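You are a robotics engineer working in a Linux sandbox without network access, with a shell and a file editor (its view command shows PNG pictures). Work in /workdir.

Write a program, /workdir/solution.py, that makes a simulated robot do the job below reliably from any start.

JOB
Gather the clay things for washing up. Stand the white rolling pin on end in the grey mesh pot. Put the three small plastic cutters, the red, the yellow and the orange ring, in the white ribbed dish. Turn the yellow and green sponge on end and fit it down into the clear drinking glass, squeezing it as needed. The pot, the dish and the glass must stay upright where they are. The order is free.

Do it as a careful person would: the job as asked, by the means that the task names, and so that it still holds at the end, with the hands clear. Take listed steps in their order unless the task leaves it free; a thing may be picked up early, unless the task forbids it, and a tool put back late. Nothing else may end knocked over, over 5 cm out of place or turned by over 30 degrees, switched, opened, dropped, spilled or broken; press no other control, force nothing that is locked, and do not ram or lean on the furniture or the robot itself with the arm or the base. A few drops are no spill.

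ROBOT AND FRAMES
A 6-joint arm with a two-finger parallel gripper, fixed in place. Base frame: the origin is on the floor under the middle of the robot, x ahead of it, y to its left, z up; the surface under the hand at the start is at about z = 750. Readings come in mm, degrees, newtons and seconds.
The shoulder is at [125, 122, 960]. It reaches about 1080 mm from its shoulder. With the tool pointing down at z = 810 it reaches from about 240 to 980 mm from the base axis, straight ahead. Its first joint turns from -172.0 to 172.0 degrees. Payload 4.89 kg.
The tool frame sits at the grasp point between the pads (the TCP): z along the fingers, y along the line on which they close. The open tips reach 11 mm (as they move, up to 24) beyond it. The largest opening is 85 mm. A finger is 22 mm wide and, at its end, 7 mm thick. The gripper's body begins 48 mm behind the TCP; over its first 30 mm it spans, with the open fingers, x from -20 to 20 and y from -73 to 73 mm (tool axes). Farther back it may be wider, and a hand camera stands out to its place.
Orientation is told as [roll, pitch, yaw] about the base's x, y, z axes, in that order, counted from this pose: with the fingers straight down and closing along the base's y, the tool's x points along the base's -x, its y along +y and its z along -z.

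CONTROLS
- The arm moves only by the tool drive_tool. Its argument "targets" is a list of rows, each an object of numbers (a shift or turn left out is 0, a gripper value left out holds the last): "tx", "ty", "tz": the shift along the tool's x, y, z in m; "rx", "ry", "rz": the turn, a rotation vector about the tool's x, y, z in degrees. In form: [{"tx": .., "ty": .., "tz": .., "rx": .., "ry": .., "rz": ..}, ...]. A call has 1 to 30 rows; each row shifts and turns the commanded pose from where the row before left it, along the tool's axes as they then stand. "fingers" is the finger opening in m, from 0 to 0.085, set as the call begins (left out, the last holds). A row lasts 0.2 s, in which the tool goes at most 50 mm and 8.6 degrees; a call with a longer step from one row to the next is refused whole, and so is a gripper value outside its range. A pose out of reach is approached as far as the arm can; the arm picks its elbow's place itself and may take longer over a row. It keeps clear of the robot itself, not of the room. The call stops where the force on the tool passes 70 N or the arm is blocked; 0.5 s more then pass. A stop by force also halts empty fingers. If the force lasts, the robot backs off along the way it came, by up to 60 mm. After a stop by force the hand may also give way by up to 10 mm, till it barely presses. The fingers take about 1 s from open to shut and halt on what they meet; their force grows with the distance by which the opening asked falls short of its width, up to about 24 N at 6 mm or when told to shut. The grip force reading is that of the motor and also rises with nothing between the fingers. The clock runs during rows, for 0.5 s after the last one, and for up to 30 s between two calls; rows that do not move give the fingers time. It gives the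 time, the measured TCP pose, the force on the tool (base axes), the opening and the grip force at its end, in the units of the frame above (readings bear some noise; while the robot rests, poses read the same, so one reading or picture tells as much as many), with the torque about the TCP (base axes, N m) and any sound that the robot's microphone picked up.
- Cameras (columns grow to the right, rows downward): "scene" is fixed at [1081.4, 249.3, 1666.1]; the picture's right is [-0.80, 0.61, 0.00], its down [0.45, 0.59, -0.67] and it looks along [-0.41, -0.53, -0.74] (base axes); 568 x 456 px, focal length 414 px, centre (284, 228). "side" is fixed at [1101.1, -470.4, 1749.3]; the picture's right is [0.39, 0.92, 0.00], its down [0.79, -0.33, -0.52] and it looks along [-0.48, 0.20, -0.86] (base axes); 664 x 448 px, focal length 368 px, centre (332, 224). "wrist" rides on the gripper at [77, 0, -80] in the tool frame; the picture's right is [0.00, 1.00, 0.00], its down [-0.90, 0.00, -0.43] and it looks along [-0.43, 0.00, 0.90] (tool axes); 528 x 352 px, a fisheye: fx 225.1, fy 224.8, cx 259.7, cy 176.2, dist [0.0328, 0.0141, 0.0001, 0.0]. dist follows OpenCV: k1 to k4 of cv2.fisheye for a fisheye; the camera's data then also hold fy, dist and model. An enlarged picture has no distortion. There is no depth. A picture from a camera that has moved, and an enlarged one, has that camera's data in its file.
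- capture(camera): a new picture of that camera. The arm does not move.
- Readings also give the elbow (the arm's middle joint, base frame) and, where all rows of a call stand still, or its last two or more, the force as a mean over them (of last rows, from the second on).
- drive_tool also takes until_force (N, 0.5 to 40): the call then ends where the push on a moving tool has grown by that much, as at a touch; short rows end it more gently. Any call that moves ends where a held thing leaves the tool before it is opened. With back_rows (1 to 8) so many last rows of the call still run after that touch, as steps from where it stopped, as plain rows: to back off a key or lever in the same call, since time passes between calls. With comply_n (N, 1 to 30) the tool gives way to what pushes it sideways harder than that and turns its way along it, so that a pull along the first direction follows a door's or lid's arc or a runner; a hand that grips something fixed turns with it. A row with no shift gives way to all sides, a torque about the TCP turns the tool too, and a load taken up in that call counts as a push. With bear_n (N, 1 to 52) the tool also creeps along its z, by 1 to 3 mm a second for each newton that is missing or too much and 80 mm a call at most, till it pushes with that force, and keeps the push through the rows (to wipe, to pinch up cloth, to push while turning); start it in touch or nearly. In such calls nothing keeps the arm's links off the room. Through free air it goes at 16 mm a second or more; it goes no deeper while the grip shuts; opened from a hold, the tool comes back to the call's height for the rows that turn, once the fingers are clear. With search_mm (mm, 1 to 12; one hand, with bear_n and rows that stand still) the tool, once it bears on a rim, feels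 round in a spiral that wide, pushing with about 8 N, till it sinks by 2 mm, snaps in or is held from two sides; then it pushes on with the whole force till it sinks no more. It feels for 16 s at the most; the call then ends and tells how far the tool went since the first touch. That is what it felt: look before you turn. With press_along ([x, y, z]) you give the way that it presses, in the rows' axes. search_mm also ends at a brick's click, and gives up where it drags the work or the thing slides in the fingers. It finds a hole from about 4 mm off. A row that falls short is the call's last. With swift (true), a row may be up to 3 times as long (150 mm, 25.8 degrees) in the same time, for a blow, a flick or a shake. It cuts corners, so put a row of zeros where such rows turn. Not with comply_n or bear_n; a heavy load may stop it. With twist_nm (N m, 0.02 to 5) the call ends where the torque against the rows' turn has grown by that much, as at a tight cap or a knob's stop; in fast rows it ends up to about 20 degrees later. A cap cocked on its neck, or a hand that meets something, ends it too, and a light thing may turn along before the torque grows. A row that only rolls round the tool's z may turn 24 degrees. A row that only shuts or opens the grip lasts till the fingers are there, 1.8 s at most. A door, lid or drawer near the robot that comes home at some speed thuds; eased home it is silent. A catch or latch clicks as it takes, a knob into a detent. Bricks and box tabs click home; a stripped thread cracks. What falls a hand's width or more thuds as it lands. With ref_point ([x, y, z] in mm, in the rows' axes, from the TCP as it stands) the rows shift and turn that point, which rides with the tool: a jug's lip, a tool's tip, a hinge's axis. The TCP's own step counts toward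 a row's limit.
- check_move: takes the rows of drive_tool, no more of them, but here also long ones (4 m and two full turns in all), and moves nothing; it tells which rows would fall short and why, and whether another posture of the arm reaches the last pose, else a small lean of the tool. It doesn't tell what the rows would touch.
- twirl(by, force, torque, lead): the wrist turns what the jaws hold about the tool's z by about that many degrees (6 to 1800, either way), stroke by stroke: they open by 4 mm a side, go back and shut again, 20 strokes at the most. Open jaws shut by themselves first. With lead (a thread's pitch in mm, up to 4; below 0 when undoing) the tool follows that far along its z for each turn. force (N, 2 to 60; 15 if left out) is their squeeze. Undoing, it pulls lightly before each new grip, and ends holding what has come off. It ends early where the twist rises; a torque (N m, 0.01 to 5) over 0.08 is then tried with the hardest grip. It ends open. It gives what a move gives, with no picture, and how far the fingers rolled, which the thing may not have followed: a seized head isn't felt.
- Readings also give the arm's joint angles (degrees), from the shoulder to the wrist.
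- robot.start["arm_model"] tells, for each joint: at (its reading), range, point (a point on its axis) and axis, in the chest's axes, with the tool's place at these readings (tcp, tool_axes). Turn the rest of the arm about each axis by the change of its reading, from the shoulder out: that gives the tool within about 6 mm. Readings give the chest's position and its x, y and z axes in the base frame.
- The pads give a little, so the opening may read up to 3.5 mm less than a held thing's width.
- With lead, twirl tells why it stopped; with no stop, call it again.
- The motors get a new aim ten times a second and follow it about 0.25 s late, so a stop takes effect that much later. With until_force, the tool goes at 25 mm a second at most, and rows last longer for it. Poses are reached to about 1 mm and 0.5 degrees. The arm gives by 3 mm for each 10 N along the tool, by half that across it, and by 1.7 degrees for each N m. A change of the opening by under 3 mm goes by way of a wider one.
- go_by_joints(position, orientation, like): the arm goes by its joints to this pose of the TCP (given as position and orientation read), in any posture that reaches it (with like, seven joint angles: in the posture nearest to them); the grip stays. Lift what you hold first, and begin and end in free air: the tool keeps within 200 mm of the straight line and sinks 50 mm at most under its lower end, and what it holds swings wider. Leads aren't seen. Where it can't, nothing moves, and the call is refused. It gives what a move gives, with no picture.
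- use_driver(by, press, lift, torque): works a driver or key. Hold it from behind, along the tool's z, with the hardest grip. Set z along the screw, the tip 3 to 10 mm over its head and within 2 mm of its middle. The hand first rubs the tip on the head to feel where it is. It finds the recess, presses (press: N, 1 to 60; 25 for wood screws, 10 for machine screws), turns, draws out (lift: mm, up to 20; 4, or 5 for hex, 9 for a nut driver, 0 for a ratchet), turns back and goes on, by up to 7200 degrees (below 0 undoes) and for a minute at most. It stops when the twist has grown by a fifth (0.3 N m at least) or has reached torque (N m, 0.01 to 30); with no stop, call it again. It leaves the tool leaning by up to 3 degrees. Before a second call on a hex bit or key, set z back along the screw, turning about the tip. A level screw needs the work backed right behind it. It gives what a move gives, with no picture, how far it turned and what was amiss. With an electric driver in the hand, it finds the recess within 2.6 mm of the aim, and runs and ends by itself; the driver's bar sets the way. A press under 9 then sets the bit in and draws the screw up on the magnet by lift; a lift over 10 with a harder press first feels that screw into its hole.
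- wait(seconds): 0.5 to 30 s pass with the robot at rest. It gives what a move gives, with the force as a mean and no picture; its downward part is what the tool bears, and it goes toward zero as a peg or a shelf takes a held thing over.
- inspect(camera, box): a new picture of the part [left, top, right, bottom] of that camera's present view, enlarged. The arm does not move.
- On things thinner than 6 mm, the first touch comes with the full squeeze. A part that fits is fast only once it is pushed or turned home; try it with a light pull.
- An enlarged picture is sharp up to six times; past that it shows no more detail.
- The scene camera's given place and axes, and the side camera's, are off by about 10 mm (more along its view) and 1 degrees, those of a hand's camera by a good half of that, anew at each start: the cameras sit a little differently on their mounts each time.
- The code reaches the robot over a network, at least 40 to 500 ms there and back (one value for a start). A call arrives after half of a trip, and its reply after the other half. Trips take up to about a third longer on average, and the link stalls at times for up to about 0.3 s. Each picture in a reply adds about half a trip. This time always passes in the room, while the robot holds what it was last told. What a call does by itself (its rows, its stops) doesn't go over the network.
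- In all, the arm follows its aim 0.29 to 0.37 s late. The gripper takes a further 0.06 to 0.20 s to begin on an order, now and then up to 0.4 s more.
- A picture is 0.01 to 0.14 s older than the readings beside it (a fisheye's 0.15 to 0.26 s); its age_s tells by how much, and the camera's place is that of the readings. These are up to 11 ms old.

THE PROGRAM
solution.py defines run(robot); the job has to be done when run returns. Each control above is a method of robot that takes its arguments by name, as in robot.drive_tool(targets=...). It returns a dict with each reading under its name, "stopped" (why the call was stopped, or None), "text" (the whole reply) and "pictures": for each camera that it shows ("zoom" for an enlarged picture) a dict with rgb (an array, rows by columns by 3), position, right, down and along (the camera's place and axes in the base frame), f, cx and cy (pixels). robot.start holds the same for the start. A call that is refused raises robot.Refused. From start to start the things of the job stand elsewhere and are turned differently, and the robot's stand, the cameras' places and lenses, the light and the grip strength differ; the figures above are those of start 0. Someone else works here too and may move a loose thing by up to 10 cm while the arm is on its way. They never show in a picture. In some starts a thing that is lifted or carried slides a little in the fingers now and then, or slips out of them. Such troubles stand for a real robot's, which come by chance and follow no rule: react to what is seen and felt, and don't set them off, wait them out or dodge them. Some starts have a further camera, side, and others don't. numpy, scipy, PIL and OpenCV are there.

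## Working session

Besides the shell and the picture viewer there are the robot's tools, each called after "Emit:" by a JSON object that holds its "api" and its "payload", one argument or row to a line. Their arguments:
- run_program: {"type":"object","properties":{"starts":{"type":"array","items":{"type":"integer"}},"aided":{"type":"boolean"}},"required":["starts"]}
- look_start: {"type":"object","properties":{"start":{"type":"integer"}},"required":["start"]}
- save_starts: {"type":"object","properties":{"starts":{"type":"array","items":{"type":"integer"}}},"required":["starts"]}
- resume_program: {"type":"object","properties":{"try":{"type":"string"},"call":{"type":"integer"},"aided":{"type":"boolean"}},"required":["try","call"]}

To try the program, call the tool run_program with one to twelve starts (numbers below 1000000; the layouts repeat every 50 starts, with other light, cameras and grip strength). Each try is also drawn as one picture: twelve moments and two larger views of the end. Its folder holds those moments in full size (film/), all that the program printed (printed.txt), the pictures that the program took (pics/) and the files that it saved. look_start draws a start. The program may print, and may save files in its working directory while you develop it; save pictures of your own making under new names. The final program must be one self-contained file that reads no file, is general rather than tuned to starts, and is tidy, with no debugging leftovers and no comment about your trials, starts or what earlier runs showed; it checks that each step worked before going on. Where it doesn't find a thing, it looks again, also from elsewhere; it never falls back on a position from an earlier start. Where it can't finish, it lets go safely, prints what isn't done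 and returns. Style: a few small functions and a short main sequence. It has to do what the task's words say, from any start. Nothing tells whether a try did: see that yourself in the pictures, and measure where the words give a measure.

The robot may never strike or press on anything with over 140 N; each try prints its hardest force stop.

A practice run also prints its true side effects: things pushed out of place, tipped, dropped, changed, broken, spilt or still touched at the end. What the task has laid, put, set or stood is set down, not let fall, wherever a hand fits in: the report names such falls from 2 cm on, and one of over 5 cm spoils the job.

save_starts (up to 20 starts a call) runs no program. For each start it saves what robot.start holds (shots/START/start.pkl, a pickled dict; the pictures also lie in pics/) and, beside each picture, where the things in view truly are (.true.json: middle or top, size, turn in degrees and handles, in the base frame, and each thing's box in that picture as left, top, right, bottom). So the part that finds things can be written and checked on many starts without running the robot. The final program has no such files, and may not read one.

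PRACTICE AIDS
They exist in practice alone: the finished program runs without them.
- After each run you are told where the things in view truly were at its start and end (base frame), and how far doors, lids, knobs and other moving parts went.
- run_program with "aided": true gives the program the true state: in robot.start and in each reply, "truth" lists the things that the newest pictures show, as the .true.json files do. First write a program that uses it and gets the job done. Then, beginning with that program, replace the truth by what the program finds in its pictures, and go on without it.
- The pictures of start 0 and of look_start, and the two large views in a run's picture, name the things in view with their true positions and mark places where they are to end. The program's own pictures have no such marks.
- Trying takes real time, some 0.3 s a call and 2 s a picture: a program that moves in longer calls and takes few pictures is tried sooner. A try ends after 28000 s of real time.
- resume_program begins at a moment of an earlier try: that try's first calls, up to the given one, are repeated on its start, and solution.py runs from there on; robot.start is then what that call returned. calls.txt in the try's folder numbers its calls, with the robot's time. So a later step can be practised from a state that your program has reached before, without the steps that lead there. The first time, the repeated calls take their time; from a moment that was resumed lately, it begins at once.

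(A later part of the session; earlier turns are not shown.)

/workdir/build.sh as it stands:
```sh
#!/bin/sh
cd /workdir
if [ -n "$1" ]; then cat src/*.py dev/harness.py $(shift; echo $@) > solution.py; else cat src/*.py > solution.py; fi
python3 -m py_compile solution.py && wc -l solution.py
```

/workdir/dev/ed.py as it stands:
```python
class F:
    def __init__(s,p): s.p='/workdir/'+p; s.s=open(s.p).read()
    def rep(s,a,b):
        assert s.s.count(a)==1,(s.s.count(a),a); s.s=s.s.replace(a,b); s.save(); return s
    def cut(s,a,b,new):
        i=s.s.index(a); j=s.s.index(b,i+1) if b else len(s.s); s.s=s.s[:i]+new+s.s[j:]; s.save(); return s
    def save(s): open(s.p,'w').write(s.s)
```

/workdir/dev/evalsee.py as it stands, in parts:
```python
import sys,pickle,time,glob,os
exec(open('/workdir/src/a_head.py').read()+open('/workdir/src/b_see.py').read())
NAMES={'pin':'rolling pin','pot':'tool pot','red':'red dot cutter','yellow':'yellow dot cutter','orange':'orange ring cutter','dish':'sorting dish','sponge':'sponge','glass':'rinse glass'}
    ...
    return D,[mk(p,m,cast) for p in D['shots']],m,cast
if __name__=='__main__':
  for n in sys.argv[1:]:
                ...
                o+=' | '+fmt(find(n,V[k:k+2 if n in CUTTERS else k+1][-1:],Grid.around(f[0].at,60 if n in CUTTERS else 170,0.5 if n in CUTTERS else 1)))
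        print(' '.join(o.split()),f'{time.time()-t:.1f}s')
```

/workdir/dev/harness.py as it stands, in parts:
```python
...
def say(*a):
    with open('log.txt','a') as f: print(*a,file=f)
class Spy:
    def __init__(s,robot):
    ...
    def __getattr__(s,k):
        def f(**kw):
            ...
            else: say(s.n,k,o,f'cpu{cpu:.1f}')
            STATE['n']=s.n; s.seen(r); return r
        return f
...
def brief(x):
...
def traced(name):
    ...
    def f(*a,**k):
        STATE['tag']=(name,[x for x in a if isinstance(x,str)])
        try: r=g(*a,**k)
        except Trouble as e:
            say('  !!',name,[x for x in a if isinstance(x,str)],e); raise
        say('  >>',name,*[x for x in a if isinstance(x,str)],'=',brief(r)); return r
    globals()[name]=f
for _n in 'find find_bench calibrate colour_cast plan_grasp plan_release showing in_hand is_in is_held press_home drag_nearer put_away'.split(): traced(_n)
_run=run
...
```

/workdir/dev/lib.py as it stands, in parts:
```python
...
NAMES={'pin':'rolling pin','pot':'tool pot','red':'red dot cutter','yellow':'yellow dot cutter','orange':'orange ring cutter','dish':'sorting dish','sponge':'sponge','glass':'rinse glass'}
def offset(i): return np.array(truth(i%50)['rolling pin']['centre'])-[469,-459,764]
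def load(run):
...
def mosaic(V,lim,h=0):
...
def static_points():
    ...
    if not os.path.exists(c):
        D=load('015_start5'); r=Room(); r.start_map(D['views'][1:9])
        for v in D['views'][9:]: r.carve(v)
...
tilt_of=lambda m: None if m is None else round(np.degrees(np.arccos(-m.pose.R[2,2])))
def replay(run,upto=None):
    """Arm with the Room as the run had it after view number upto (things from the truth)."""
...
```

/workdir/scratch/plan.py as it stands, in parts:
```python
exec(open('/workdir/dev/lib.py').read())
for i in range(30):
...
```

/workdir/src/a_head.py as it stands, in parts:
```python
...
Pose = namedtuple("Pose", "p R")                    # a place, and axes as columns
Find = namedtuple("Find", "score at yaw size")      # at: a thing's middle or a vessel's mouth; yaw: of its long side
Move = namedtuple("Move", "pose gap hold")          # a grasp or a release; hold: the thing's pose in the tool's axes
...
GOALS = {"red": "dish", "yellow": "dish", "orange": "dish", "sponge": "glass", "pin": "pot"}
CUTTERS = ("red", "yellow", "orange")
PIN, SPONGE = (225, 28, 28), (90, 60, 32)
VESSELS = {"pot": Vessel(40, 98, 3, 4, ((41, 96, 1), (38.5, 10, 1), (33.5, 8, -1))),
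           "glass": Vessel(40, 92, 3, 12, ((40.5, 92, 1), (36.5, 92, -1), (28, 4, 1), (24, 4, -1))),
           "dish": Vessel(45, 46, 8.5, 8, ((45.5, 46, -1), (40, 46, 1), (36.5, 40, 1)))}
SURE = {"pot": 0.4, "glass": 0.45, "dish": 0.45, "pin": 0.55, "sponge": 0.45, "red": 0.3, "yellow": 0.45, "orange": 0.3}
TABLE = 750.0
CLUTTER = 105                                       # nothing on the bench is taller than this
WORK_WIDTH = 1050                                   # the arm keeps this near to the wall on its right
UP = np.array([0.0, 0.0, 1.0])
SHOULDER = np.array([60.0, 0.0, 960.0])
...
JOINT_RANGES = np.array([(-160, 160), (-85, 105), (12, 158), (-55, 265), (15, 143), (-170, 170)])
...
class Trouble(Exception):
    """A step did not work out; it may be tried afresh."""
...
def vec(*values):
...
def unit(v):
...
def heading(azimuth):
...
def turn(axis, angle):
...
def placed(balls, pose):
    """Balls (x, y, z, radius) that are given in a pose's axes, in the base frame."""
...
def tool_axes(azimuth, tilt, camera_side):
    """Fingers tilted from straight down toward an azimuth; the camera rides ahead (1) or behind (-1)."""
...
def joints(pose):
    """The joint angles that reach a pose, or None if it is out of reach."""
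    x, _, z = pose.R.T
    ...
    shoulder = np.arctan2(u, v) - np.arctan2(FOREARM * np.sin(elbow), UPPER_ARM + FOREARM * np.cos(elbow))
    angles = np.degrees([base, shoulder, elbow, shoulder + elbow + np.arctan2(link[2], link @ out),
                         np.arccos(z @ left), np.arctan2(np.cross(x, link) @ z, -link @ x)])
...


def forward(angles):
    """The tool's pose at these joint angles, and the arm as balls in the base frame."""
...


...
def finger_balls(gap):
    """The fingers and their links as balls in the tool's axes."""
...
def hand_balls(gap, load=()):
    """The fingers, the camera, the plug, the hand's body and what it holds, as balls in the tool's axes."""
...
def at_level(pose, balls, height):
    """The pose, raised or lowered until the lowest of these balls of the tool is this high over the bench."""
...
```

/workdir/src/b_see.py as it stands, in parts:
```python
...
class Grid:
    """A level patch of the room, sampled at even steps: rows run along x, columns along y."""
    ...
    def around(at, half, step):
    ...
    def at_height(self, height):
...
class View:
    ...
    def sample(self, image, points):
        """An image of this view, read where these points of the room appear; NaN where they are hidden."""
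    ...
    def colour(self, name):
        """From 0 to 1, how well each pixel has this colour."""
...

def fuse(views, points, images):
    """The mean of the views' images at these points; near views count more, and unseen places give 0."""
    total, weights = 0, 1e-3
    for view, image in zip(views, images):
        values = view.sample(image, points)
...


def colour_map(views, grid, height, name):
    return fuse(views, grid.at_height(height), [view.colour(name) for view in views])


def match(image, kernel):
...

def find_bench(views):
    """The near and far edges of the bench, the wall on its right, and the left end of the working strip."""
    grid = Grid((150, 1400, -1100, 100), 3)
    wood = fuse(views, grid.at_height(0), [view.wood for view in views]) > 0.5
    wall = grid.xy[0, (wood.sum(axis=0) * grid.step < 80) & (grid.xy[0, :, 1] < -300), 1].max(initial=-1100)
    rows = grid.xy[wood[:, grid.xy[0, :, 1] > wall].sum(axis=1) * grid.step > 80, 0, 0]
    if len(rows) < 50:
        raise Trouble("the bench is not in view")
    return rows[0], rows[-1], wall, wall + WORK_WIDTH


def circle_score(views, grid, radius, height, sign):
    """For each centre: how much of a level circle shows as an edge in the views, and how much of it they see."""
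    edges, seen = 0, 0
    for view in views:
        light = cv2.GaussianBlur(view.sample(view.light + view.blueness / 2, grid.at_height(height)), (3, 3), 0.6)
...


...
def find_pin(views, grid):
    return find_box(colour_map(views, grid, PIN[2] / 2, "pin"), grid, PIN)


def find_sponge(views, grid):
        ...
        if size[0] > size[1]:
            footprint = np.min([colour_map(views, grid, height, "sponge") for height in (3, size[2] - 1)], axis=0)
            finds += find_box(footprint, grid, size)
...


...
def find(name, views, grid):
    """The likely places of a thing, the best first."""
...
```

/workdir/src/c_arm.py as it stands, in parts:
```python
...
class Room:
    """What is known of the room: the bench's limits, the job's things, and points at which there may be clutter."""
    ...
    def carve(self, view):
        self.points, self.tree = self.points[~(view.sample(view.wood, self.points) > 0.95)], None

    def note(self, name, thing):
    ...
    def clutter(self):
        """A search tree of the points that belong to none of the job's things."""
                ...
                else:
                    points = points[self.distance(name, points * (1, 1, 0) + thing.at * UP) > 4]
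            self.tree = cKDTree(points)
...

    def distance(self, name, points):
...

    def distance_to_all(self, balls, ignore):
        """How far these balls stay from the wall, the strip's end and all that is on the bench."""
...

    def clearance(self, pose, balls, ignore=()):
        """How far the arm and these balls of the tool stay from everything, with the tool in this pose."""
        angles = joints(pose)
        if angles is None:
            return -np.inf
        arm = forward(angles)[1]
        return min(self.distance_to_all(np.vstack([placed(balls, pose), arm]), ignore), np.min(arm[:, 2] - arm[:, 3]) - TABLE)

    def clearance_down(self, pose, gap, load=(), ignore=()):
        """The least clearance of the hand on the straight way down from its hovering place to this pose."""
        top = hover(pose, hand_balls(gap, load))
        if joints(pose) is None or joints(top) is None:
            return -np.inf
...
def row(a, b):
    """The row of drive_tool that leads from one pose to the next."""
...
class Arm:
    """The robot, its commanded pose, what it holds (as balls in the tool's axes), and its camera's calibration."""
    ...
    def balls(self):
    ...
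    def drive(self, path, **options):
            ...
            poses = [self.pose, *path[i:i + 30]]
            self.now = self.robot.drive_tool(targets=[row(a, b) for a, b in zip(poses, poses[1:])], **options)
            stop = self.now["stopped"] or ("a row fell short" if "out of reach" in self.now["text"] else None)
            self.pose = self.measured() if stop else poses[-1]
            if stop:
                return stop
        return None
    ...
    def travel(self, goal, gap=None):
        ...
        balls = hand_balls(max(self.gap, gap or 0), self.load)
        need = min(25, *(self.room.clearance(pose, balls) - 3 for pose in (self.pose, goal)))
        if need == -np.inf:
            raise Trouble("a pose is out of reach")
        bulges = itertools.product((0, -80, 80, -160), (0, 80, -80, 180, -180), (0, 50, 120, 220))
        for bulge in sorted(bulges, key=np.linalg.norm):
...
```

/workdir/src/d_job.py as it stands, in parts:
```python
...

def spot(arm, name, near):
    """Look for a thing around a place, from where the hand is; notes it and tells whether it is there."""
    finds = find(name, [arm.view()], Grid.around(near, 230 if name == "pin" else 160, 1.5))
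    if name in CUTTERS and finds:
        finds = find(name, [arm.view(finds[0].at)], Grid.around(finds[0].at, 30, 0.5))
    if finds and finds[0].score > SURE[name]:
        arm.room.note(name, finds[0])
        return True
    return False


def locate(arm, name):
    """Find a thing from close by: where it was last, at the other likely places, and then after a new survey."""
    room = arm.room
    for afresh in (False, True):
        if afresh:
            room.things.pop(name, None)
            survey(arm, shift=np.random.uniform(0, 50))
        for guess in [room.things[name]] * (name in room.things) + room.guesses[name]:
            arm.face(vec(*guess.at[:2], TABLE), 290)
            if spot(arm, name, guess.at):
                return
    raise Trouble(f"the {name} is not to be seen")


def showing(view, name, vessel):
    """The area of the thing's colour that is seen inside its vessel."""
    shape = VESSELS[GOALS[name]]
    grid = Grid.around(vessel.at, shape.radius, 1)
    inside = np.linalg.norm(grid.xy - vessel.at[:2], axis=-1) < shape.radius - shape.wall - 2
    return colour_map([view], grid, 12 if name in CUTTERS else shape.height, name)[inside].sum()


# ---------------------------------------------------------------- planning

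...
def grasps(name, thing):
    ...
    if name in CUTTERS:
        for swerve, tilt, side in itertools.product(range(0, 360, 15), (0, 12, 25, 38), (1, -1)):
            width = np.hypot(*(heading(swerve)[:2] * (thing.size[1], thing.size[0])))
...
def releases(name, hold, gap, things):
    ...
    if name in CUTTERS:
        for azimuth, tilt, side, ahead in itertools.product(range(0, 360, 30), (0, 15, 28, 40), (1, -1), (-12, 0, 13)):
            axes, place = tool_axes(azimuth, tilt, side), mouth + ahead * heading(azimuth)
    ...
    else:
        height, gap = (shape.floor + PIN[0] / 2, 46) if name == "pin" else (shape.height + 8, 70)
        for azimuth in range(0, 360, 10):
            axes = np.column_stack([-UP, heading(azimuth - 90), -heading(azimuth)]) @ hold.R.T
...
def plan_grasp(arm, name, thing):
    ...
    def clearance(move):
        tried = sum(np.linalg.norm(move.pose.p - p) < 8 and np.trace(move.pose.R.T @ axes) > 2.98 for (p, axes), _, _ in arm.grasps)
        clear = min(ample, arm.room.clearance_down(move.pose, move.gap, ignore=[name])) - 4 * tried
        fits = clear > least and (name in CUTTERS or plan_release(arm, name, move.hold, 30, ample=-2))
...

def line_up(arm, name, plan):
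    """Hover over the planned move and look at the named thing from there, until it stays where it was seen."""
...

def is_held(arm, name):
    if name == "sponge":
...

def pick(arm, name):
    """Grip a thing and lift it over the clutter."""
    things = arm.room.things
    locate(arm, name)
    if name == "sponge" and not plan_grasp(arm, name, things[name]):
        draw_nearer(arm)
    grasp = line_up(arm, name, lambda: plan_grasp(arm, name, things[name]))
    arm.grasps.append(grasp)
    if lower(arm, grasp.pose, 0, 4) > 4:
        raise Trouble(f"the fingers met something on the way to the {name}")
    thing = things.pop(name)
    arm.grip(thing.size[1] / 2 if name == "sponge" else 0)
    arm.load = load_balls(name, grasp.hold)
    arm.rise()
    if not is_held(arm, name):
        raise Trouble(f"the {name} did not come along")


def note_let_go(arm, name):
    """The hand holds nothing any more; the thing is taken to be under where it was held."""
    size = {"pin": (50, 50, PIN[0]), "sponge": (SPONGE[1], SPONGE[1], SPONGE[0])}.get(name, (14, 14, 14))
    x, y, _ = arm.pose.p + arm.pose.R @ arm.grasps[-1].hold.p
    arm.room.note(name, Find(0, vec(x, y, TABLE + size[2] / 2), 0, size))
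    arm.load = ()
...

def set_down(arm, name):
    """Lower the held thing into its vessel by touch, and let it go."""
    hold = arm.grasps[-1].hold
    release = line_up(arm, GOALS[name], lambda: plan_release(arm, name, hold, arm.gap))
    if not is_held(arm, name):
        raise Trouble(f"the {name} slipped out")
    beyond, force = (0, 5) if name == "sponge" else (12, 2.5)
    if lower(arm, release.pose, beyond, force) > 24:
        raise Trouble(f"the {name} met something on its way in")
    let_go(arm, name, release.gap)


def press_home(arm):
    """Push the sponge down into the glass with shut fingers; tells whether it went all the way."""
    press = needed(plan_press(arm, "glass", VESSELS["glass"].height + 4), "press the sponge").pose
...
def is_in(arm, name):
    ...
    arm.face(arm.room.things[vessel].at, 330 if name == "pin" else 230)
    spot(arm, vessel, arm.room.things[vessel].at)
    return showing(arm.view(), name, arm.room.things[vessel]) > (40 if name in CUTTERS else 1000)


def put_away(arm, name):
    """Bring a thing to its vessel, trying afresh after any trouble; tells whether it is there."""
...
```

```bash
cd /workdir && cat > scratch/e.py <<'EOF'
exec(open('/workdir/dev/ed.py').read())
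f=F('src/a_head.py')
f.rep('"""The joint angles that reach a pose, or None if it is out of reach."""','"""The joint angles that reach a pose; the arm is stretched straight toward one that is too far."""')
f.cut('    angles = np.degrees([base, shoulder','def forward','''    return np.degrees([base, shoulder, elbow, shoulder + elbow + np.arctan2(link[2], link @ out),
                       np.arccos(z @ left), np.arctan2(np.cross(x, link) @ z, -link @ x)])


def reachable(pose):
    angles = joints(pose)
    return np.all((JOINT_RANGES[:, 0] < angles) & (angles < JOINT_RANGES[:, 1]))


''')
f=F('src/b_see.py')
f.rep('''def fuse(views, points, images):
    """The mean of the views' images at these points; near views count more, and unseen places give 0."""
    total, weights = 0, 1e-3
''','''def fuse(views, points, images, unseen=0.0):
    """The mean of the views' images at these points, in which near views count more."""
    total, weights = 1e-3 * unseen, 1e-3
''')
f.rep('''def colour_map(views, grid, height, name):
    return fuse(views, grid.at_height(height), [view.colour(name) for view in views])''','''def colour_map(views, grid, height, name, unseen=0.0):
    return fuse(views, grid.at_height(height), [view.colour(name) for view in views], unseen)''')
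f.rep('''colour_map(views, grid, PIN[2] / 2, "pin")''','''colour_map(views, grid, PIN[2] / 2, "pin", 0.5)''')
f.rep('''colour_map(views, grid, height, "sponge")''','''colour_map(views, grid, height, "sponge", 0.5)''')
f.cut('def find_bench','def circle_score','''def find_bench(views):
    """The near and far edges of the bench, the wall on its right, and the left end of the working strip."""
    grid = Grid((150, 1400, -1100, 100), 3)
    x, y = grid.xy[:, 0, 0], grid.xy[0, :, 1]
    wood = fuse(views, grid.at_height(0), [view.wood for view in views]) > 0.5
    end = y[(wood.sum(axis=0) * grid.step < 80) & (y < -300)].max(initial=y[0])
    along = wood[:, y > end].sum(axis=1) * grid.step > 80
    if along.sum() < 50:
        raise Trouble("the bench is not in view")
    light = np.median(fuse(views, grid.at_height(0)[along], [view.light for view in views]), axis=0)
    wall = y[np.argmin(np.where(abs(y - end) < 45, light, np.inf))] - WALL_GAP
    return x[along][0], x[along][-1], wall, wall + WORK_WIDTH


''')
F('src/a_head.py').rep('''WORK_WIDTH = 1050 ''','''WALL_GAP = 7                                        # from the dark line at the bench's edge to the wall
WORK_WIDTH = 1050 ''')
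f=F('src/c_arm.py')
f.rep('''        self.points, self.tree = self.points[~(view.sample(view.wood, self.points) > 0.95)], None''','''        empty = view.sample(np.maximum(view.wood, view.colour("green")), self.points) > 0.95
        self.points, self.tree = self.points[~empty], None''')
f.rep("+ thing.at * UP) > 4]","+ thing.at * UP) > 8]")
f.rep('''        angles = joints(pose)
        if angles is None:
            return -np.inf
        arm = forward(angles)[1]
''','''        if not reachable(pose):
            return -np.inf
        arm = forward(joints(pose))[1]
''')
f.rep("if joints(pose) is None or joints(top) is None:","if not (reachable(pose) and reachable(top)):")
f.rep('''        angles = joints(pose)
        return np.inf if angles is None else np.abs(angles - joints(self.pose)).max()''','''        return np.abs(joints(pose) - joints(self.pose)).max()''')
f.rep('''            self.now = self.robot.drive_tool(targets=[row(a, b) for a, b in zip(poses, poses[1:])], **options)
''','''            try:
                self.now = self.robot.drive_tool(targets=[row(a, b) for a, b in zip(poses, poses[1:])], **options)
            except self.robot.Refused as refusal:
                raise Trouble(refusal) from refusal
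''')
f.rep('''        need = min(25, *(self.room.clearance(pose, balls) - 3 for pose in (self.pose, goal)))
        if need == -np.inf:
            raise Trouble("a pose is out of reach")
''','''        need = min(25, *(self.room.distance_to_all(placed(balls, pose)) - 3 for pose in (self.pose, goal)))
''') if 0 else None
f=F('src/d_job.py')
f.cut('''        for swerve, tilt, side in itertools''','''    else:
        behind''','''        for swerve, tilt, side in itertools.product(range(0, 360, 15), (0, 6, 12, 18, 25, 32, 40), (1, -1)):
            width = np.linalg.norm(heading(swerve)[:2] * (thing.size[1], thing.size[0]), 2 if name == "orange" else 1)
            axes = tool_axes(thing.yaw + swerve, tilt, side)
            point = thing.at - (22 - tilt / 4) * axes[:, 2]
            cost = 0.8 * tilt + 6 * (width - thing.size[1]) + (name != "orange") * 20 * abs(heading(swerve)[1])
            yield cost, grasp_at(thing, point, axes, -UP, width + 9)
''')
f.cut('''        for azimuth, tilt, side, ahead in''','''    else:
        height, gap''','''        ways = itertools.product(range(0, 360, 30), (0, 8, 16, 23, 30, 36, 42), (1, -1))
        for (azimuth, tilt, side), ahead, lift in itertools.product(ways, (-13, -6, 0, 7, 14), (0, 6, 12)):
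            axes, place = tool_axes(azimuth, tilt, side), mouth + ahead * heading(azimuth)
            crowding = sum(max(0, 22 - np.linalg.norm((things[other].at - place)[:2])) for other in CUTTERS if other in things)
            pose = at_level(Pose(place - axes @ hold.p, axes), finger_balls(gap), shape.floor + 1 + lift)
            yield 0.4 * tilt - abs(ahead) + 3 * crowding + 3 * lift, Move(pose, gap + 5, hold)
''')
EOF
python3 scratch/e.py; sed -i 's/def distance_to_all(self, balls, ignore):/def distance_to_all(self, balls, ignore=()):/' src/c_arm.py; cat > scratch/t1.py <<'EOF'
exec(open('/workdir/dev/lib.py').read())
def cutters(a):
    r=a.room; o=[]
    for n in CUTTERS:
        t=time.time(); hold=Pose(vec(0,0,22),np.eye(3)); r.things.pop(n,None)
        m=plan_release(a,n,hold,17 if n=='orange' else 13)
        if m is None: o.append(None); continue
        p=m.pose.p+m.pose.R@hold.p; r.note(n,Find(0,vec(*p[:2],757),0,(14,14,14)))
        low=placed(finger_balls(13),m.pose); o.append((tilt_of(m),np.round(p-r.things['dish'].at)[:2].tolist(),round((low[:,2]-low[:,3]).min()-759),round(r.clearance_down(m.pose,m.gap,(),CUTTERS)),f'{time.time()-t:.1f}s'))
    return o
if __name__=='__main__':
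  for run in ('017_start15','017_start12','017_start28','017_start1','017_start2'):
    a=replay(run,40); r=a.room; print(run,r.bench)
    t=time.time(); g=plan_grasp(a,'orange',r.things['orange']); print(' ring',tilt_of(g),g and r.clearance_down(g.pose,g.gap,ignore=['orange']),time.time()-t)
    print(' ',cutters(a))
    t=time.time(); g=plan_grasp(a,'sponge',r.things['sponge']); print(' sponge',tilt_of(g), g or plan_drag(a),time.time()-t) if not g else print(' sponge',tilt_of(g))
EOF
timeout 550 python3 scratch/t1.py
```

```text
017_start15 (np.int64(408), np.int64(1263), np.int64(-651), np.int64(399))
 ring 12 5.941372460824443 0.9509143829345703
  [(36, [12.0, -7.0], 6, -1, '2.1s'), (30, [-5.0, 3.0], 12, 1, '2.2s'), (42, [14.0, 0.0], 12, 0, '2.1s')]
 sponge None None 0.7199933528900146
017_start12 (np.int64(408), np.int64(1263), np.int64(-600), np.int64(450))
 ring 0 6.369455321773037 0.3690791130065918
  [(23, [12.0, 7.0], 0, 0, '1.9s'), (30, [7.0, -12.0], 6, 2, '2.0s'), (16, [-13.0, 0.0], 6, -2, '2.0s')]
 sponge None [-38.63703305  10.3527618    0.        ] 0.9280517101287842
017_start28 (np.int64(408), np.int64(1263), np.int64(-549), np.int64(501))
 ring 0 10.170587690488118 0.3869478702545166
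  [(16, [14.0, 0.0], 0, 2, '1.2s'), (16, [-6.0, 0.0], 6, 1, '2.1s'), (30, [7.0, -12.0], 6, 2, '1.8s')]
 sponge None None 0.5082409381866455
017_start1 (np.int64(360), np.int64(1215), np.int64(-600), np.int64(450))
 ring 6 0.8282818142381245 2.0390589237213135
  [(16, [14.0, 0.0], 0, 2, '1.3s'), (8, [-6.0, 0.0], 0, 1, '1.9s'), (23, [7.0, -12.0], 6, 5, '2.0s')]
 sponge 40
017_start2 (np.int64(357), np.int64(1212), np.int64(-552), np.int64(498))
 ring None None 2.5836122035980225
  [(8, [14.0, 0.0], 0, 3, '1.4s'), (8, [0.0, -14.0], 0, 3, '1.5s'), (0, [-12.0, 7.0], 6, 3, '1.4s')]
 sponge None None 0.5977747440338135
```

```bash
cd /workdir && cat >> dev/lib.py <<'EOF'
def why(r,pose,gap,ignore):
    top=hover(pose,hand_balls(gap)); best=(np.inf,)
    for p in np.linspace(pose.p,top.p,6):
        q=Pose(p,pose.R); hb=hand_balls(gap); balls=np.vstack([placed(hb,q),forward(joints(q))[1]]); P=balls[:,:3]
        d,k=r.clutter().query(P); ds={'clutter':d,'wall':P[:,1]-r.bench[2],'end':r.bench[3]-P[:,1],**{n:r.distance(n,P) for n in r.things if n not in ignore}}
        for n,x in ds.items():
            x=x-balls[:,3]; j=x.argmin()
            if x[j]<best[0]: best=(round(x[j],1),n,'up',round(p[2]-pose.p[2]),'ball',np.round(hb[j]).tolist() if j<len(hb) else f'arm{j-len(hb)}',np.round(r.clutter().data[k[j]]).tolist() if n=='clutter' else '')
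    return best
def best_grasps(a,name,n=4,thing=None):
    r=a.room; thing=thing or r.things[name]
    L=sorted([(r.clearance_down(m.pose,m.gap,ignore=[name]),c,m) for c,m in grasps(name,thing)],key=lambda x:-x[0])
    for cl,c,m in L[:n]:
        if cl>-1e9: print('   ',name,round(cl,1),'cost',round(c),'tilt',tilt_of(m),'z',np.round(m.pose.R[:,2],2),'x',np.round(m.pose.R[:,0],2),why(r,m.pose,m.gap,[name]))
def moment(run,pat):
    import re
    n=0
    for line in open(f'/workdir/runs/{run}/log.txt'):
        m=re.match(r'(\d+) ',line)
        if m: n=int(m[1])
        if pat in line: return n
EOF
cat > scratch/t2.py <<'EOF'
exec(open('/workdir/dev/lib.py').read())
for run in ('017_start1','017_start2','015_start2'):
    a=replay(run,moment(run,'plan_grasp orange')); print(run,a.room.things['orange'].at,a.room.things['pot'].at); best_grasps(a,'orange',5)
for run in ('017_start15','017_start12','017_start28','017_start2'):
    a=replay(run,moment(run,'plan_grasp sponge')); print(run,a.room.things['sponge']); best_grasps(a,'sponge'); print('  drag',plan_drag(a), 'press',tilt_of(plan_press(a,'sponge',24)))
EOF
timeout 550 python3 scratch/t2.py
```

```text
017_start1 [ 415. -532.  757.] [ 410. -449.  848.]
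    orange 6.6 cost 5 tilt 6 z [-0.   -0.1  -0.99] x [ 0.    0.99 -0.1 ] (np.float64(10.1), 'pot', 'up', 0, 'ball', [81.0, 0.0, -103.0, 24.0], '')
    orange 4.0 cost 5 tilt 6 z [ 0.03 -0.1  -0.99] x [-0.26  0.96 -0.1 ] (np.float64(4.0), 'pot', 'up', 0, 'ball', [81.0, 0.0, -103.0, 24.0], '')
    orange 1.4 cost 5 tilt 6 z [-0.05 -0.09 -0.99] x [ 0.5   0.86 -0.1 ] (np.float64(1.4), 'pot', 'up', 0, 'ball', [81.0, 0.0, -103.0, 24.0], '')
    orange -0.7 cost 5 tilt 6 z [-0.03 -0.1  -0.99] x [ 0.26  0.96 -0.1 ] (np.float64(-0.7), 'pot', 'up', 0, 'ball', [81.0, 0.0, -103.0, 24.0], '')
    orange -1.9 cost 5 tilt 6 z [ 0.05 -0.09 -0.99] x [-0.5   0.86 -0.1 ] (np.float64(-1.9), 'pot', 'up', 0, 'ball', [81.0, 0.0, -103.0, 24.0], '')
017_start2 [ 447. -476.  757.] [ 430. -410.  848.]
    orange 1.9 cost 0 tilt 0 z [ 0.  0. -1.] x [-0.71  0.71  0.  ] (np.float64(1.9), 'pot', 'up', 25, 'ball', [6.0, 24.0, -22.0, 12.0], '')
    orange 1.9 cost 0 tilt 0 z [ 0.  0. -1.] x [-0.71  0.71  0.  ] (np.float64(1.9), 'pot', 'up', 25, 'ball', [6.0, 24.0, -22.0, 12.0], '')
    orange 1.5 cost 0 tilt 0 z [ 0.  0. -1.] x [0.26 0.97 0.  ] (np.float64(1.5), 'pin', 'up', 0, 'ball', [4.0, 20.0, 11.0, 7.0], '')
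    orange 1.5 cost 0 tilt 0 z [ 0.  0. -1.] x [0.26 0.97 0.  ] (np.float64(1.5), 'pin', 'up', 0, 'ball', [4.0, 20.0, 11.0, 7.0], '')
    orange 1.5 cost 0 tilt 0 z [ 0.  0. -1.] x [-0.5   0.87  0.  ] (np.float64(1.5), 'pin', 'up', 0, 'ball', [-4.0, 20.0, 11.0, 7.0], '')
015_start2 [ 447. -476.  757.] [ 430. -410.  848.]
    orange 1.5 cost 0 tilt 0 z [ 0.  0. -1.] x [0.26 0.97 0.  ] (np.float64(1.5), 'pin', 'up', 0, 'ball', [4.0, 20.0, 11.0, 7.0], '')
    orange 1.5 cost 0 tilt 0 z [ 0.  0. -1.] x [0.26 0.97 0.  ] (np.float64(1.5), 'pin', 'up', 0, 'ball', [4.0, 20.0, 11.0, 7.0], '')
    orange 1.5 cost 0 tilt 0 z [ 0.  0. -1.] x [-0.5   0.87  0.  ] (np.float64(1.5), 'pin', 'up', 0, 'ball', [-4.0, 20.0, 11.0, 7.0], '')
    orange 1.5 cost 0 tilt 0 z [ 0.  0. -1.] x [-0.5   0.87  0.  ] (np.float64(1.5), 'pin', 'up', 0, 'ball', [-4.0, 20.0, 11.0, 7.0], '')
    orange 0.7 cost 0 tilt 0 z [ 0.  0. -1.] x [-0.26  0.97  0.  ] (np.float64(0.7), 'pin', 'up', 0, 'ball', [-4.0, 20.0, 11.0, 7.0], '')
017_start15 Find(score=1, at=array([1040.,   -7.,  766.]), yaw=np.float64(83.58915997976756), size=(90, 60, 32))
  drag [-70.71067812  70.71067812   0.        ] press 20
017_start12 Find(score=1, at=array([1059.,   67.,  766.]), yaw=np.float64(128.15722658736905), size=(90, 60, 32))
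    sponge -5.7 cost 3 tilt 45 z [ 0.44 -0.56 -0.71] x [ 0.44 -0.56  0.71] (np.float64(-5.7), 'clutter', 'up', 0, 'ball', [-44.0, 0.0, -116.0, 20.0], [967.0, 184.0, 823.0])
    sponge -10.2 cost 8 tilt 50 z [ 0.47 -0.6  -0.64] x [ 0.4  -0.51  0.77] (np.float64(-10.2), 'clutter', 'up', 0, 'ball', [-44.0, 0.0, -116.0, 20.0], [967.0, 184.0, 818.0])
    sponge -13.7 cost 13 tilt 55 z [ 0.51 -0.64 -0.57] x [ 0.35 -0.45  0.82] (np.float64(-13.7), 'clutter', 'up', 0, 'ball', [0.0, 0.0, -126.0, 47.0], [962.0, 185.0, 828.0])
  drag [-38.63703305  10.3527618    0.        ] press 30
017_start28 Find(score=1, at=array([1040.,  306.,  766.]), yaw=np.float64(79.06618321424422), size=(90, 60, 32))
  drag [-25.88190451 -96.59258263   0.        ] press 30
017_start2 Find(score=1, at=array([1004.,  -37.,  766.]), yaw=np.float64(86.18592516570965), size=(90, 60, 32))
  drag [-7.00000000e+01  8.57252759e-15  0.00000000e+00] press 10
```

```bash
cd /workdir && cat > scratch/t3.py <<'EOF'
exec(open('/workdir/dev/lib.py').read())
import matplotlib; matplotlib.use('Agg')
EOF
cat > scratch/t3.py <<'EOF'
exec(open('/workdir/dev/lib.py').read())
D=load('017_start1'); lim=(300,1250,-650,450); im=mosaic(D['views'][1:9],lim); o1=offset(1)
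P=lambda p,off:(int(p[1]-off[1]+o1[1]-lim[2]),int(p[0]-off[0]+o1[0]-lim[0]))
for i in range(30):
    T=truth(i); off=offset(i)
    for n,c,r in (('pot',(0,0,0),4),('orange',(0,80,255),3),('dish',(255,255,255),4),('glass',(255,100,0),4)):
        if NAMES[n] in T: cv2.circle(im,P(T[NAMES[n]]['centre'],off),r,c,-1)
    cv2.polylines(im,[np.int32([P(c,off) for c in T['sponge']['corners']])],True,(0,160,0),1)
cv2.imwrite('/workdir/scratch/h.png',im)
EOF
timeout 200 python3 scratch/t3.py
```

```text
(no output)
```

View /workdir/scratch/h.png

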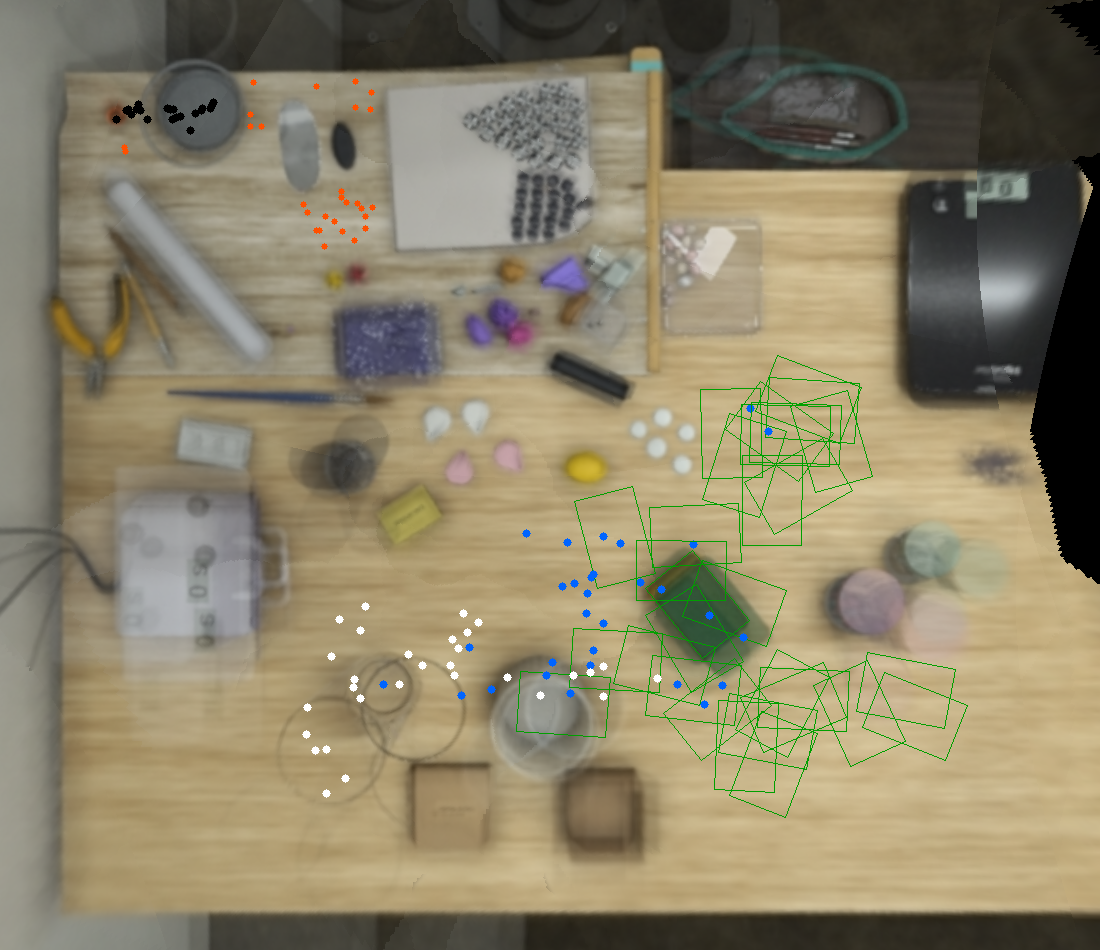

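```bash
cd /workdir && cat > scratch/e.py <<'EOF'
exec(open('/workdir/dev/ed.py').read())
f=F('src/d_job.py')
f.cut('def spot(','def showing','''def spot(arm, name, near):
    """Look for a thing around a place, from where the hand is; gives what is found, or None."""
    finds = find(name, [arm.view()], Grid.around(near, 230 if name == "pin" else 160, 1.5))
    if name in CUTTERS and finds:
        finds = find(name, [arm.view(finds[0].at)], Grid.around(finds[0].at, 30, 0.5))
    return finds[0] if finds and finds[0].score > SURE[name] else None


def locate(arm, name):
    """Find a thing from straight above: where it was last, at the other likely places, and then after a new survey."""
    room = arm.room
    for afresh in (False, True):
        if afresh:
            room.things.pop(name, None)
            survey(arm, shift=np.random.uniform(0, 50))
        for guess in [room.things[name]] * (name in room.things) + room.guesses[name]:
            arm.face(vec(*guess.at[:2], TABLE), 290)
            seen = spot(arm, name, guess.at)
            if seen:
                return room.note(name, seen)
    raise Trouble(f"the {name} is not to be seen")


def stays(arm, name):
    """Look whether a thing is still where it was seen, and refine its place; a slanted look misjudges a cutter's shape."""
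    known = arm.room.things[name]
    seen = spot(arm, name, known.at)
    if not seen or np.linalg.norm(seen.at - known.at) > 8:
        return False
    arm.room.note(name, known._replace(at=seen.at) if name in CUTTERS else seen)
    return True


''')
f.rep("arm.room.clearance_down(move.pose, move.gap, ignore=[name])) - 4 * tried","arm.room.clearance_down(move.pose, move.gap, load_balls(name, move.hold), [name])) - 4 * tried")
f.cut('def line_up','def is_held','''def line_up(arm, name, plan, height):
    """Come down to this height over the planned move, and start afresh whenever the named thing is seen to have moved."""
    for _ in range(4):
        go_over(arm, needed(plan(), f"get at the {name}"))
        if stays(arm, name):
            move = needed(plan(), f"get at the {name}")
            go_over(arm, move)
            stop = arm.slide(move.pose.p + height * UP, 8, until_force=5)
            if stop:
                raise Trouble(stop)
            if low_look(arm, name):
                return move
            arm.rise()
        locate(arm, name)
    raise Trouble(f"the {name} does not stay in view")


def low_look(arm, name):
    spot(arm, name, arm.room.things[name].at)
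    return True


def lower(arm, pose, beyond, force):
    """Go down to a pose, and beyond it, until the tool touches something; tells how far above the pose it ended."""
    arm.slide(pose.p - beyond * UP, 4, until_force=force)
    return arm.pose.p[2] - pose.p[2]


''')
f.cut('def pick(','def note_let_go','''def pick(arm, name):
    """Grip a thing and lift it over the clutter."""
    things = arm.room.things
    locate(arm, name)
    if name == "sponge" and not plan_grasp(arm, name, things[name]):
        draw_nearer(arm)
    grasp = line_up(arm, name, lambda: plan_grasp(arm, name, things[name]), 30)
    arm.grasps.append(grasp)
    if lower(arm, grasp.pose, 0, 4) > 4:
        raise Trouble(f"the fingers met something on the way to the {name}")
    width = things[name].size[1]
    arm.grip(width / 2 if name == "sponge" else 0)
    if arm.gap > width + 2.5:
        arm.grip(grasp.gap)
        raise Trouble(f"the {name} lies askew between the fingers")
    del things[name]
    arm.load = load_balls(name, grasp.hold)
    arm.rise()
    if not is_held(arm, name):
        raise Trouble(f"the {name} did not come along")


''')
f.cut('def set_down','def press_home','''def set_down(arm, name):
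    """Lower the held thing into its vessel by touch, and let it go."""
    hold = arm.grasps[-1].hold
    entered, beyond, force = {"pin": (80, 12, 2.5), "sponge": (27, 0, 5)}.get(name, (27, 3, 2.5))
    release = line_up(arm, GOALS[name], lambda: plan_release(arm, name, hold, arm.gap), entered)
    short = lower(arm, release.pose, beyond, force)
    if not is_held(arm, name):
        raise Trouble(f"the {name} slipped out")
    if short > 24:
        raise Trouble(f"the {name} met something on its way in")
    let_go(arm, name, release.gap)


''')
f.rep("    spot(arm, vessel, arm.room.things[vessel].at)\n","    stays(arm, vessel)\n")
f.cut('def put_away',None,'''def attempt(step, *args):
    """The result of a step, or None after trouble."""
    try:
        return step(*args)
    except Trouble as trouble:
        print("trouble:", trouble)
        return None


def take_stock(arm):
    """Survey the bench and find the vessels."""
    arm.rise()
    arm.grip(0)
    survey(arm)
    for name in VESSELS:
        locate(arm, name)
    return True


def carry(arm, name):
    pick(arm, name)
    set_down(arm, name)


def put_away(arm, name):
    """Bring a thing to its vessel, trying afresh after any trouble; tells whether it is there."""
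    for _ in range(3):
        attempt(carry, arm, name)
        attempt(recover, arm, name)
        if attempt(is_in, arm, name):
            return name != "sponge" or any(attempt(press_home, arm) for _ in range(3))
    return False


def run(robot):
    arm, left = Arm(robot, Room()), list(GOALS)
    if any(attempt(take_stock, arm) for _ in range(3)):
        for _ in range(2):
            left = [name for name in left if not put_away(arm, name)]
    for name in left:
        print(f"not done: the {name} is not in the {GOALS[name]}")
''')
f=F('dev/harness.py')
f.rep("drag_nearer put_away","draw_nearer plan_drag put_away spot low_look line_up lower travel")
f.rep("'find find_bench","'find_bench")
f.rep('''            STATE['n']=s.n; s.seen(r); return r''','''            STATE['n']=s.n; s.seen(r); inhand(r); return r''')
f.rep('''class Spy:''','''def inhand(r):
    a=STATE.get('arm')
    if not a or not len(a.load) or 'position' not in r: return
    R=Rotation.from_euler("xyz", r["orientation"], degrees=True).as_matrix()*(-1,1,-1); h=a.grasps[-1].hold
    for t in r.get('truth') or []:
        if t['name'] in [NAMES[n] for n in GOALS] and np.linalg.norm(np.subtract(t['centre'],r['position']))<70 and (t['name'] in('sponge','rolling pin'))==(len(a.load)>1):
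            d=(np.subtract(t['centre'],r['position'])@R-h.p); ax=None
            if t['name']=='sponge':
                c=np.array(t['corners']); ax=unit(max((c[1]-c[0],c[2]-c[1]),key=np.linalg.norm))
            if t['name']=='rolling pin':
                s_=np.clip((t['foot_top_z'][1]-t['foot_top_z'][0]),28,226.7); e=np.arcsin(s_/226.7)-np.arctan2(28,225); ax=None; extra=f'elev {np.degrees(e):.0f} vs {abs(np.degrees(np.arcsin((R@h.R)[2,0]))):.0f}'
            else: extra='' if ax is None else f'ax {np.round(ax@R@h.R,2)}'
            if np.linalg.norm(d-STATE.get('d',1e3))>2.5 or t['name'] in('sponge','rolling pin'): say('      inhand',t['name'],np.round(d@h.R,1),extra); STATE['d']=d
class Spy:''')
f.rep('''        except Trouble as e:''','''        except Trouble as e:''')
f.rep("say('  >>',name,*[x for x in a if isinstance(x,str)],'=',brief(r)); return r","say('  >>',name,*[x for x in a if isinstance(x,str)],'=',brief(r)) if not (name.startswith('plan') and STATE.get('depth')) else 0; return r")
f.rep('''        try: r=g(*a,**k)
''','''        try:
            STATE['depth']=STATE.get('depth',0)+name.startswith('plan')
            try: r=g(*a,**k)
            finally: STATE['depth']-=name.startswith('plan')
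''')
EOF
python3 scratch/e.py && ./build.sh dev && cat > scratch/cover.py <<'EOF'
exec(open('/workdir/dev/lib.py').read())
from multiprocessing import Pool
def static():
    c='/workdir/scratch/static2.npy'
    if not os.path.exists(c):
        P=[]
        for run in ('017_start1','017_start14','015_start5','017_start12'):
            a=replay(run,30); P.append(a.room.clutter().data-offset(int(run.split('start')[1])))
        keep=np.sum([cKDTree(Q).query(P[0])[0]<5 for Q in P[1:]],axis=0)>=2
        np.save(c,P[0][keep])
    return np.load(c)
S=static(); TS=[(truth(i),offset(i)) for i in range(30)]; tree=cKDTree(S[:,:2])
def layout(seed):
    rng=np.random.default_rng(seed)
    while True:
        off=vec(rng.choice([0,50,100,150]),rng.choice([-200,-50,-50,0,0,0,50,50,100]),0); r=Room(); r.points=S+off; r.bench=(258+off[0],1113+off[0],-600+off[1],450+off[1])
        def pos(n,j,idx=None):
            while True:
                T,o=TS[rng.choice(idx or range(30))]
                if NAMES[n] in T: return vec(*T[NAMES[n]]['centre'])-o+off+vec(*rng.normal(0,j,2),0)
        for n in VESSELS: r.things[n]=Find(1,vec(*pos(n,4 if n=='pot' else 15)[:2],TABLE+VESSELS[n].height),0,None)
        r.things['pin']=Find(1,vec(469,-459,764)+off,41,PIN)
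        r.things['sponge']=Find(1,pos('sponge',20),rng.uniform(0,180),SPONGE)
        r.things['orange']=Find(1,vec(*pos('orange',6,[1,2,9] if seed%2 else None)[:2],757),rng.uniform(0,180),(19,18,13))
        r.things['red']=Find(1,vec(474,-293,757)+off,90,(18.5,14.5,13)); r.things['yellow']=Find(1,vec(481,-316,757)+off,165,(16,15,13))
        t=r.things; sb=np.array(load_balls('sponge',Pose(t['sponge'].at,turn(UP,t['sponge'].yaw))))
        ok=all(np.hypot(*(t[n].at-SHOULDER)[:2])<1040 for n in t) and np.linalg.norm((t['dish'].at-t['glass'].at)[:2])>115
        ok=ok and all(tree.query(t[n].at[:2]-off[:2])[0]>VESSELS[n].radius+12 for n in ('dish','glass')) and tree.query(sb[:,:2]-off[:2])[0].min()>16+15
        ok=ok and all(np.hypot(*(sb[:,:2]-t[n].at[:2]).T).min()>VESSELS[n].radius+16+20 for n in VESSELS) and np.linalg.norm((t['pot'].at-t['orange'].at)[:2])>64 and r.distance('pin',t['orange'].at[None])[0]>24 and tree.query(t['orange'].at[:2]-off[:2])[0]>18
        if ok: return Arm(Fake,r),off
def check(seed):
    a,off=layout(seed); r=a.room; t=r.things; bad=[]; info=[]
    for n in CUTTERS:
        g=plan_grasp(a,n,t[n])
        if not g: bad.append(n); continue
        if n=='orange': info.append(f"ring {r.clearance_down(g.pose,g.gap,ignore=[n]):.0f}")
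        del t[n]; m=plan_release(a,n,g.hold,17 if n=='orange' else 13)
        if not m: bad.append('rel '+n); continue
        p=m.pose.p+m.pose.R@g.hold.p; r.note(n,Find(0,vec(*p[:2],757),0,(14,14,14)))
    if not plan_grasp(a,'sponge',t['sponge']):
        d=plan_drag(a); info.append('drag')
        if d is None: bad.append('sponge')
    if not plan_press(a,'glass',96): bad.append('press')
    if not plan_grasp(a,'pin',t['pin']): bad.append('pin')
    return seed,bad,info
if __name__=='__main__':
    with Pool(os.cpu_count()) as p: R=p.map(check,range(int(sys.argv[1])),1)
    for s,b,i in R:
        if b: a,off=layout(s); print(s,b,off,{n:np.round(a.room.things[n].at-off)[:2].tolist() for n in ('pot','orange','dish','glass','sponge')},round(a.room.things['sponge'].yaw))
    print('bad',sum(bool(b) for _,b,_ in R),'drag',sum('drag' in i for _,_,i in R),'ring',sorted(int(i[0].split()[1]) for _,_,i in R if i and i[0]!='drag')[:60])
EOF
nproc; OMP_NUM_THREADS=1 timeout 560 python3 scratch/cover.py 100
```

```text
992 solution.py
2
2 ['orange'] [ 50. 100.   0.] {'pot': [307.0, -476.0], 'orange': [341.0, -534.0], 'dish': [901.0, -41.0], 'glass': [897.0, -264.0], 'sponge': [751.0, 86.0]} 125
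9 ['sponge'] [100.   0.   0.] {'pot': [309.0, -439.0], 'orange': [341.0, -521.0], 'dish': [897.0, -282.0], 'glass': [737.0, -122.0], 'sponge': [922.0, 283.0]} 101
bad 2 drag 29 ring [-2, -2, -1, -1, 0, 0, 0, 0, 0, 0, 0, 1, 1, 1, 1, 1, 1, 2, 2, 2, 2, 2, 2, 3, 3, 3, 3, 3, 4, 4, 4, 4, 4, 4, 4, 4, 4, 5, 5, 5, 6, 6, 6, 6, 6, 6, 6, 6, 6, 6, 6, 6, 6, 6, 7, 7, 7, 7, 7, 7]
```

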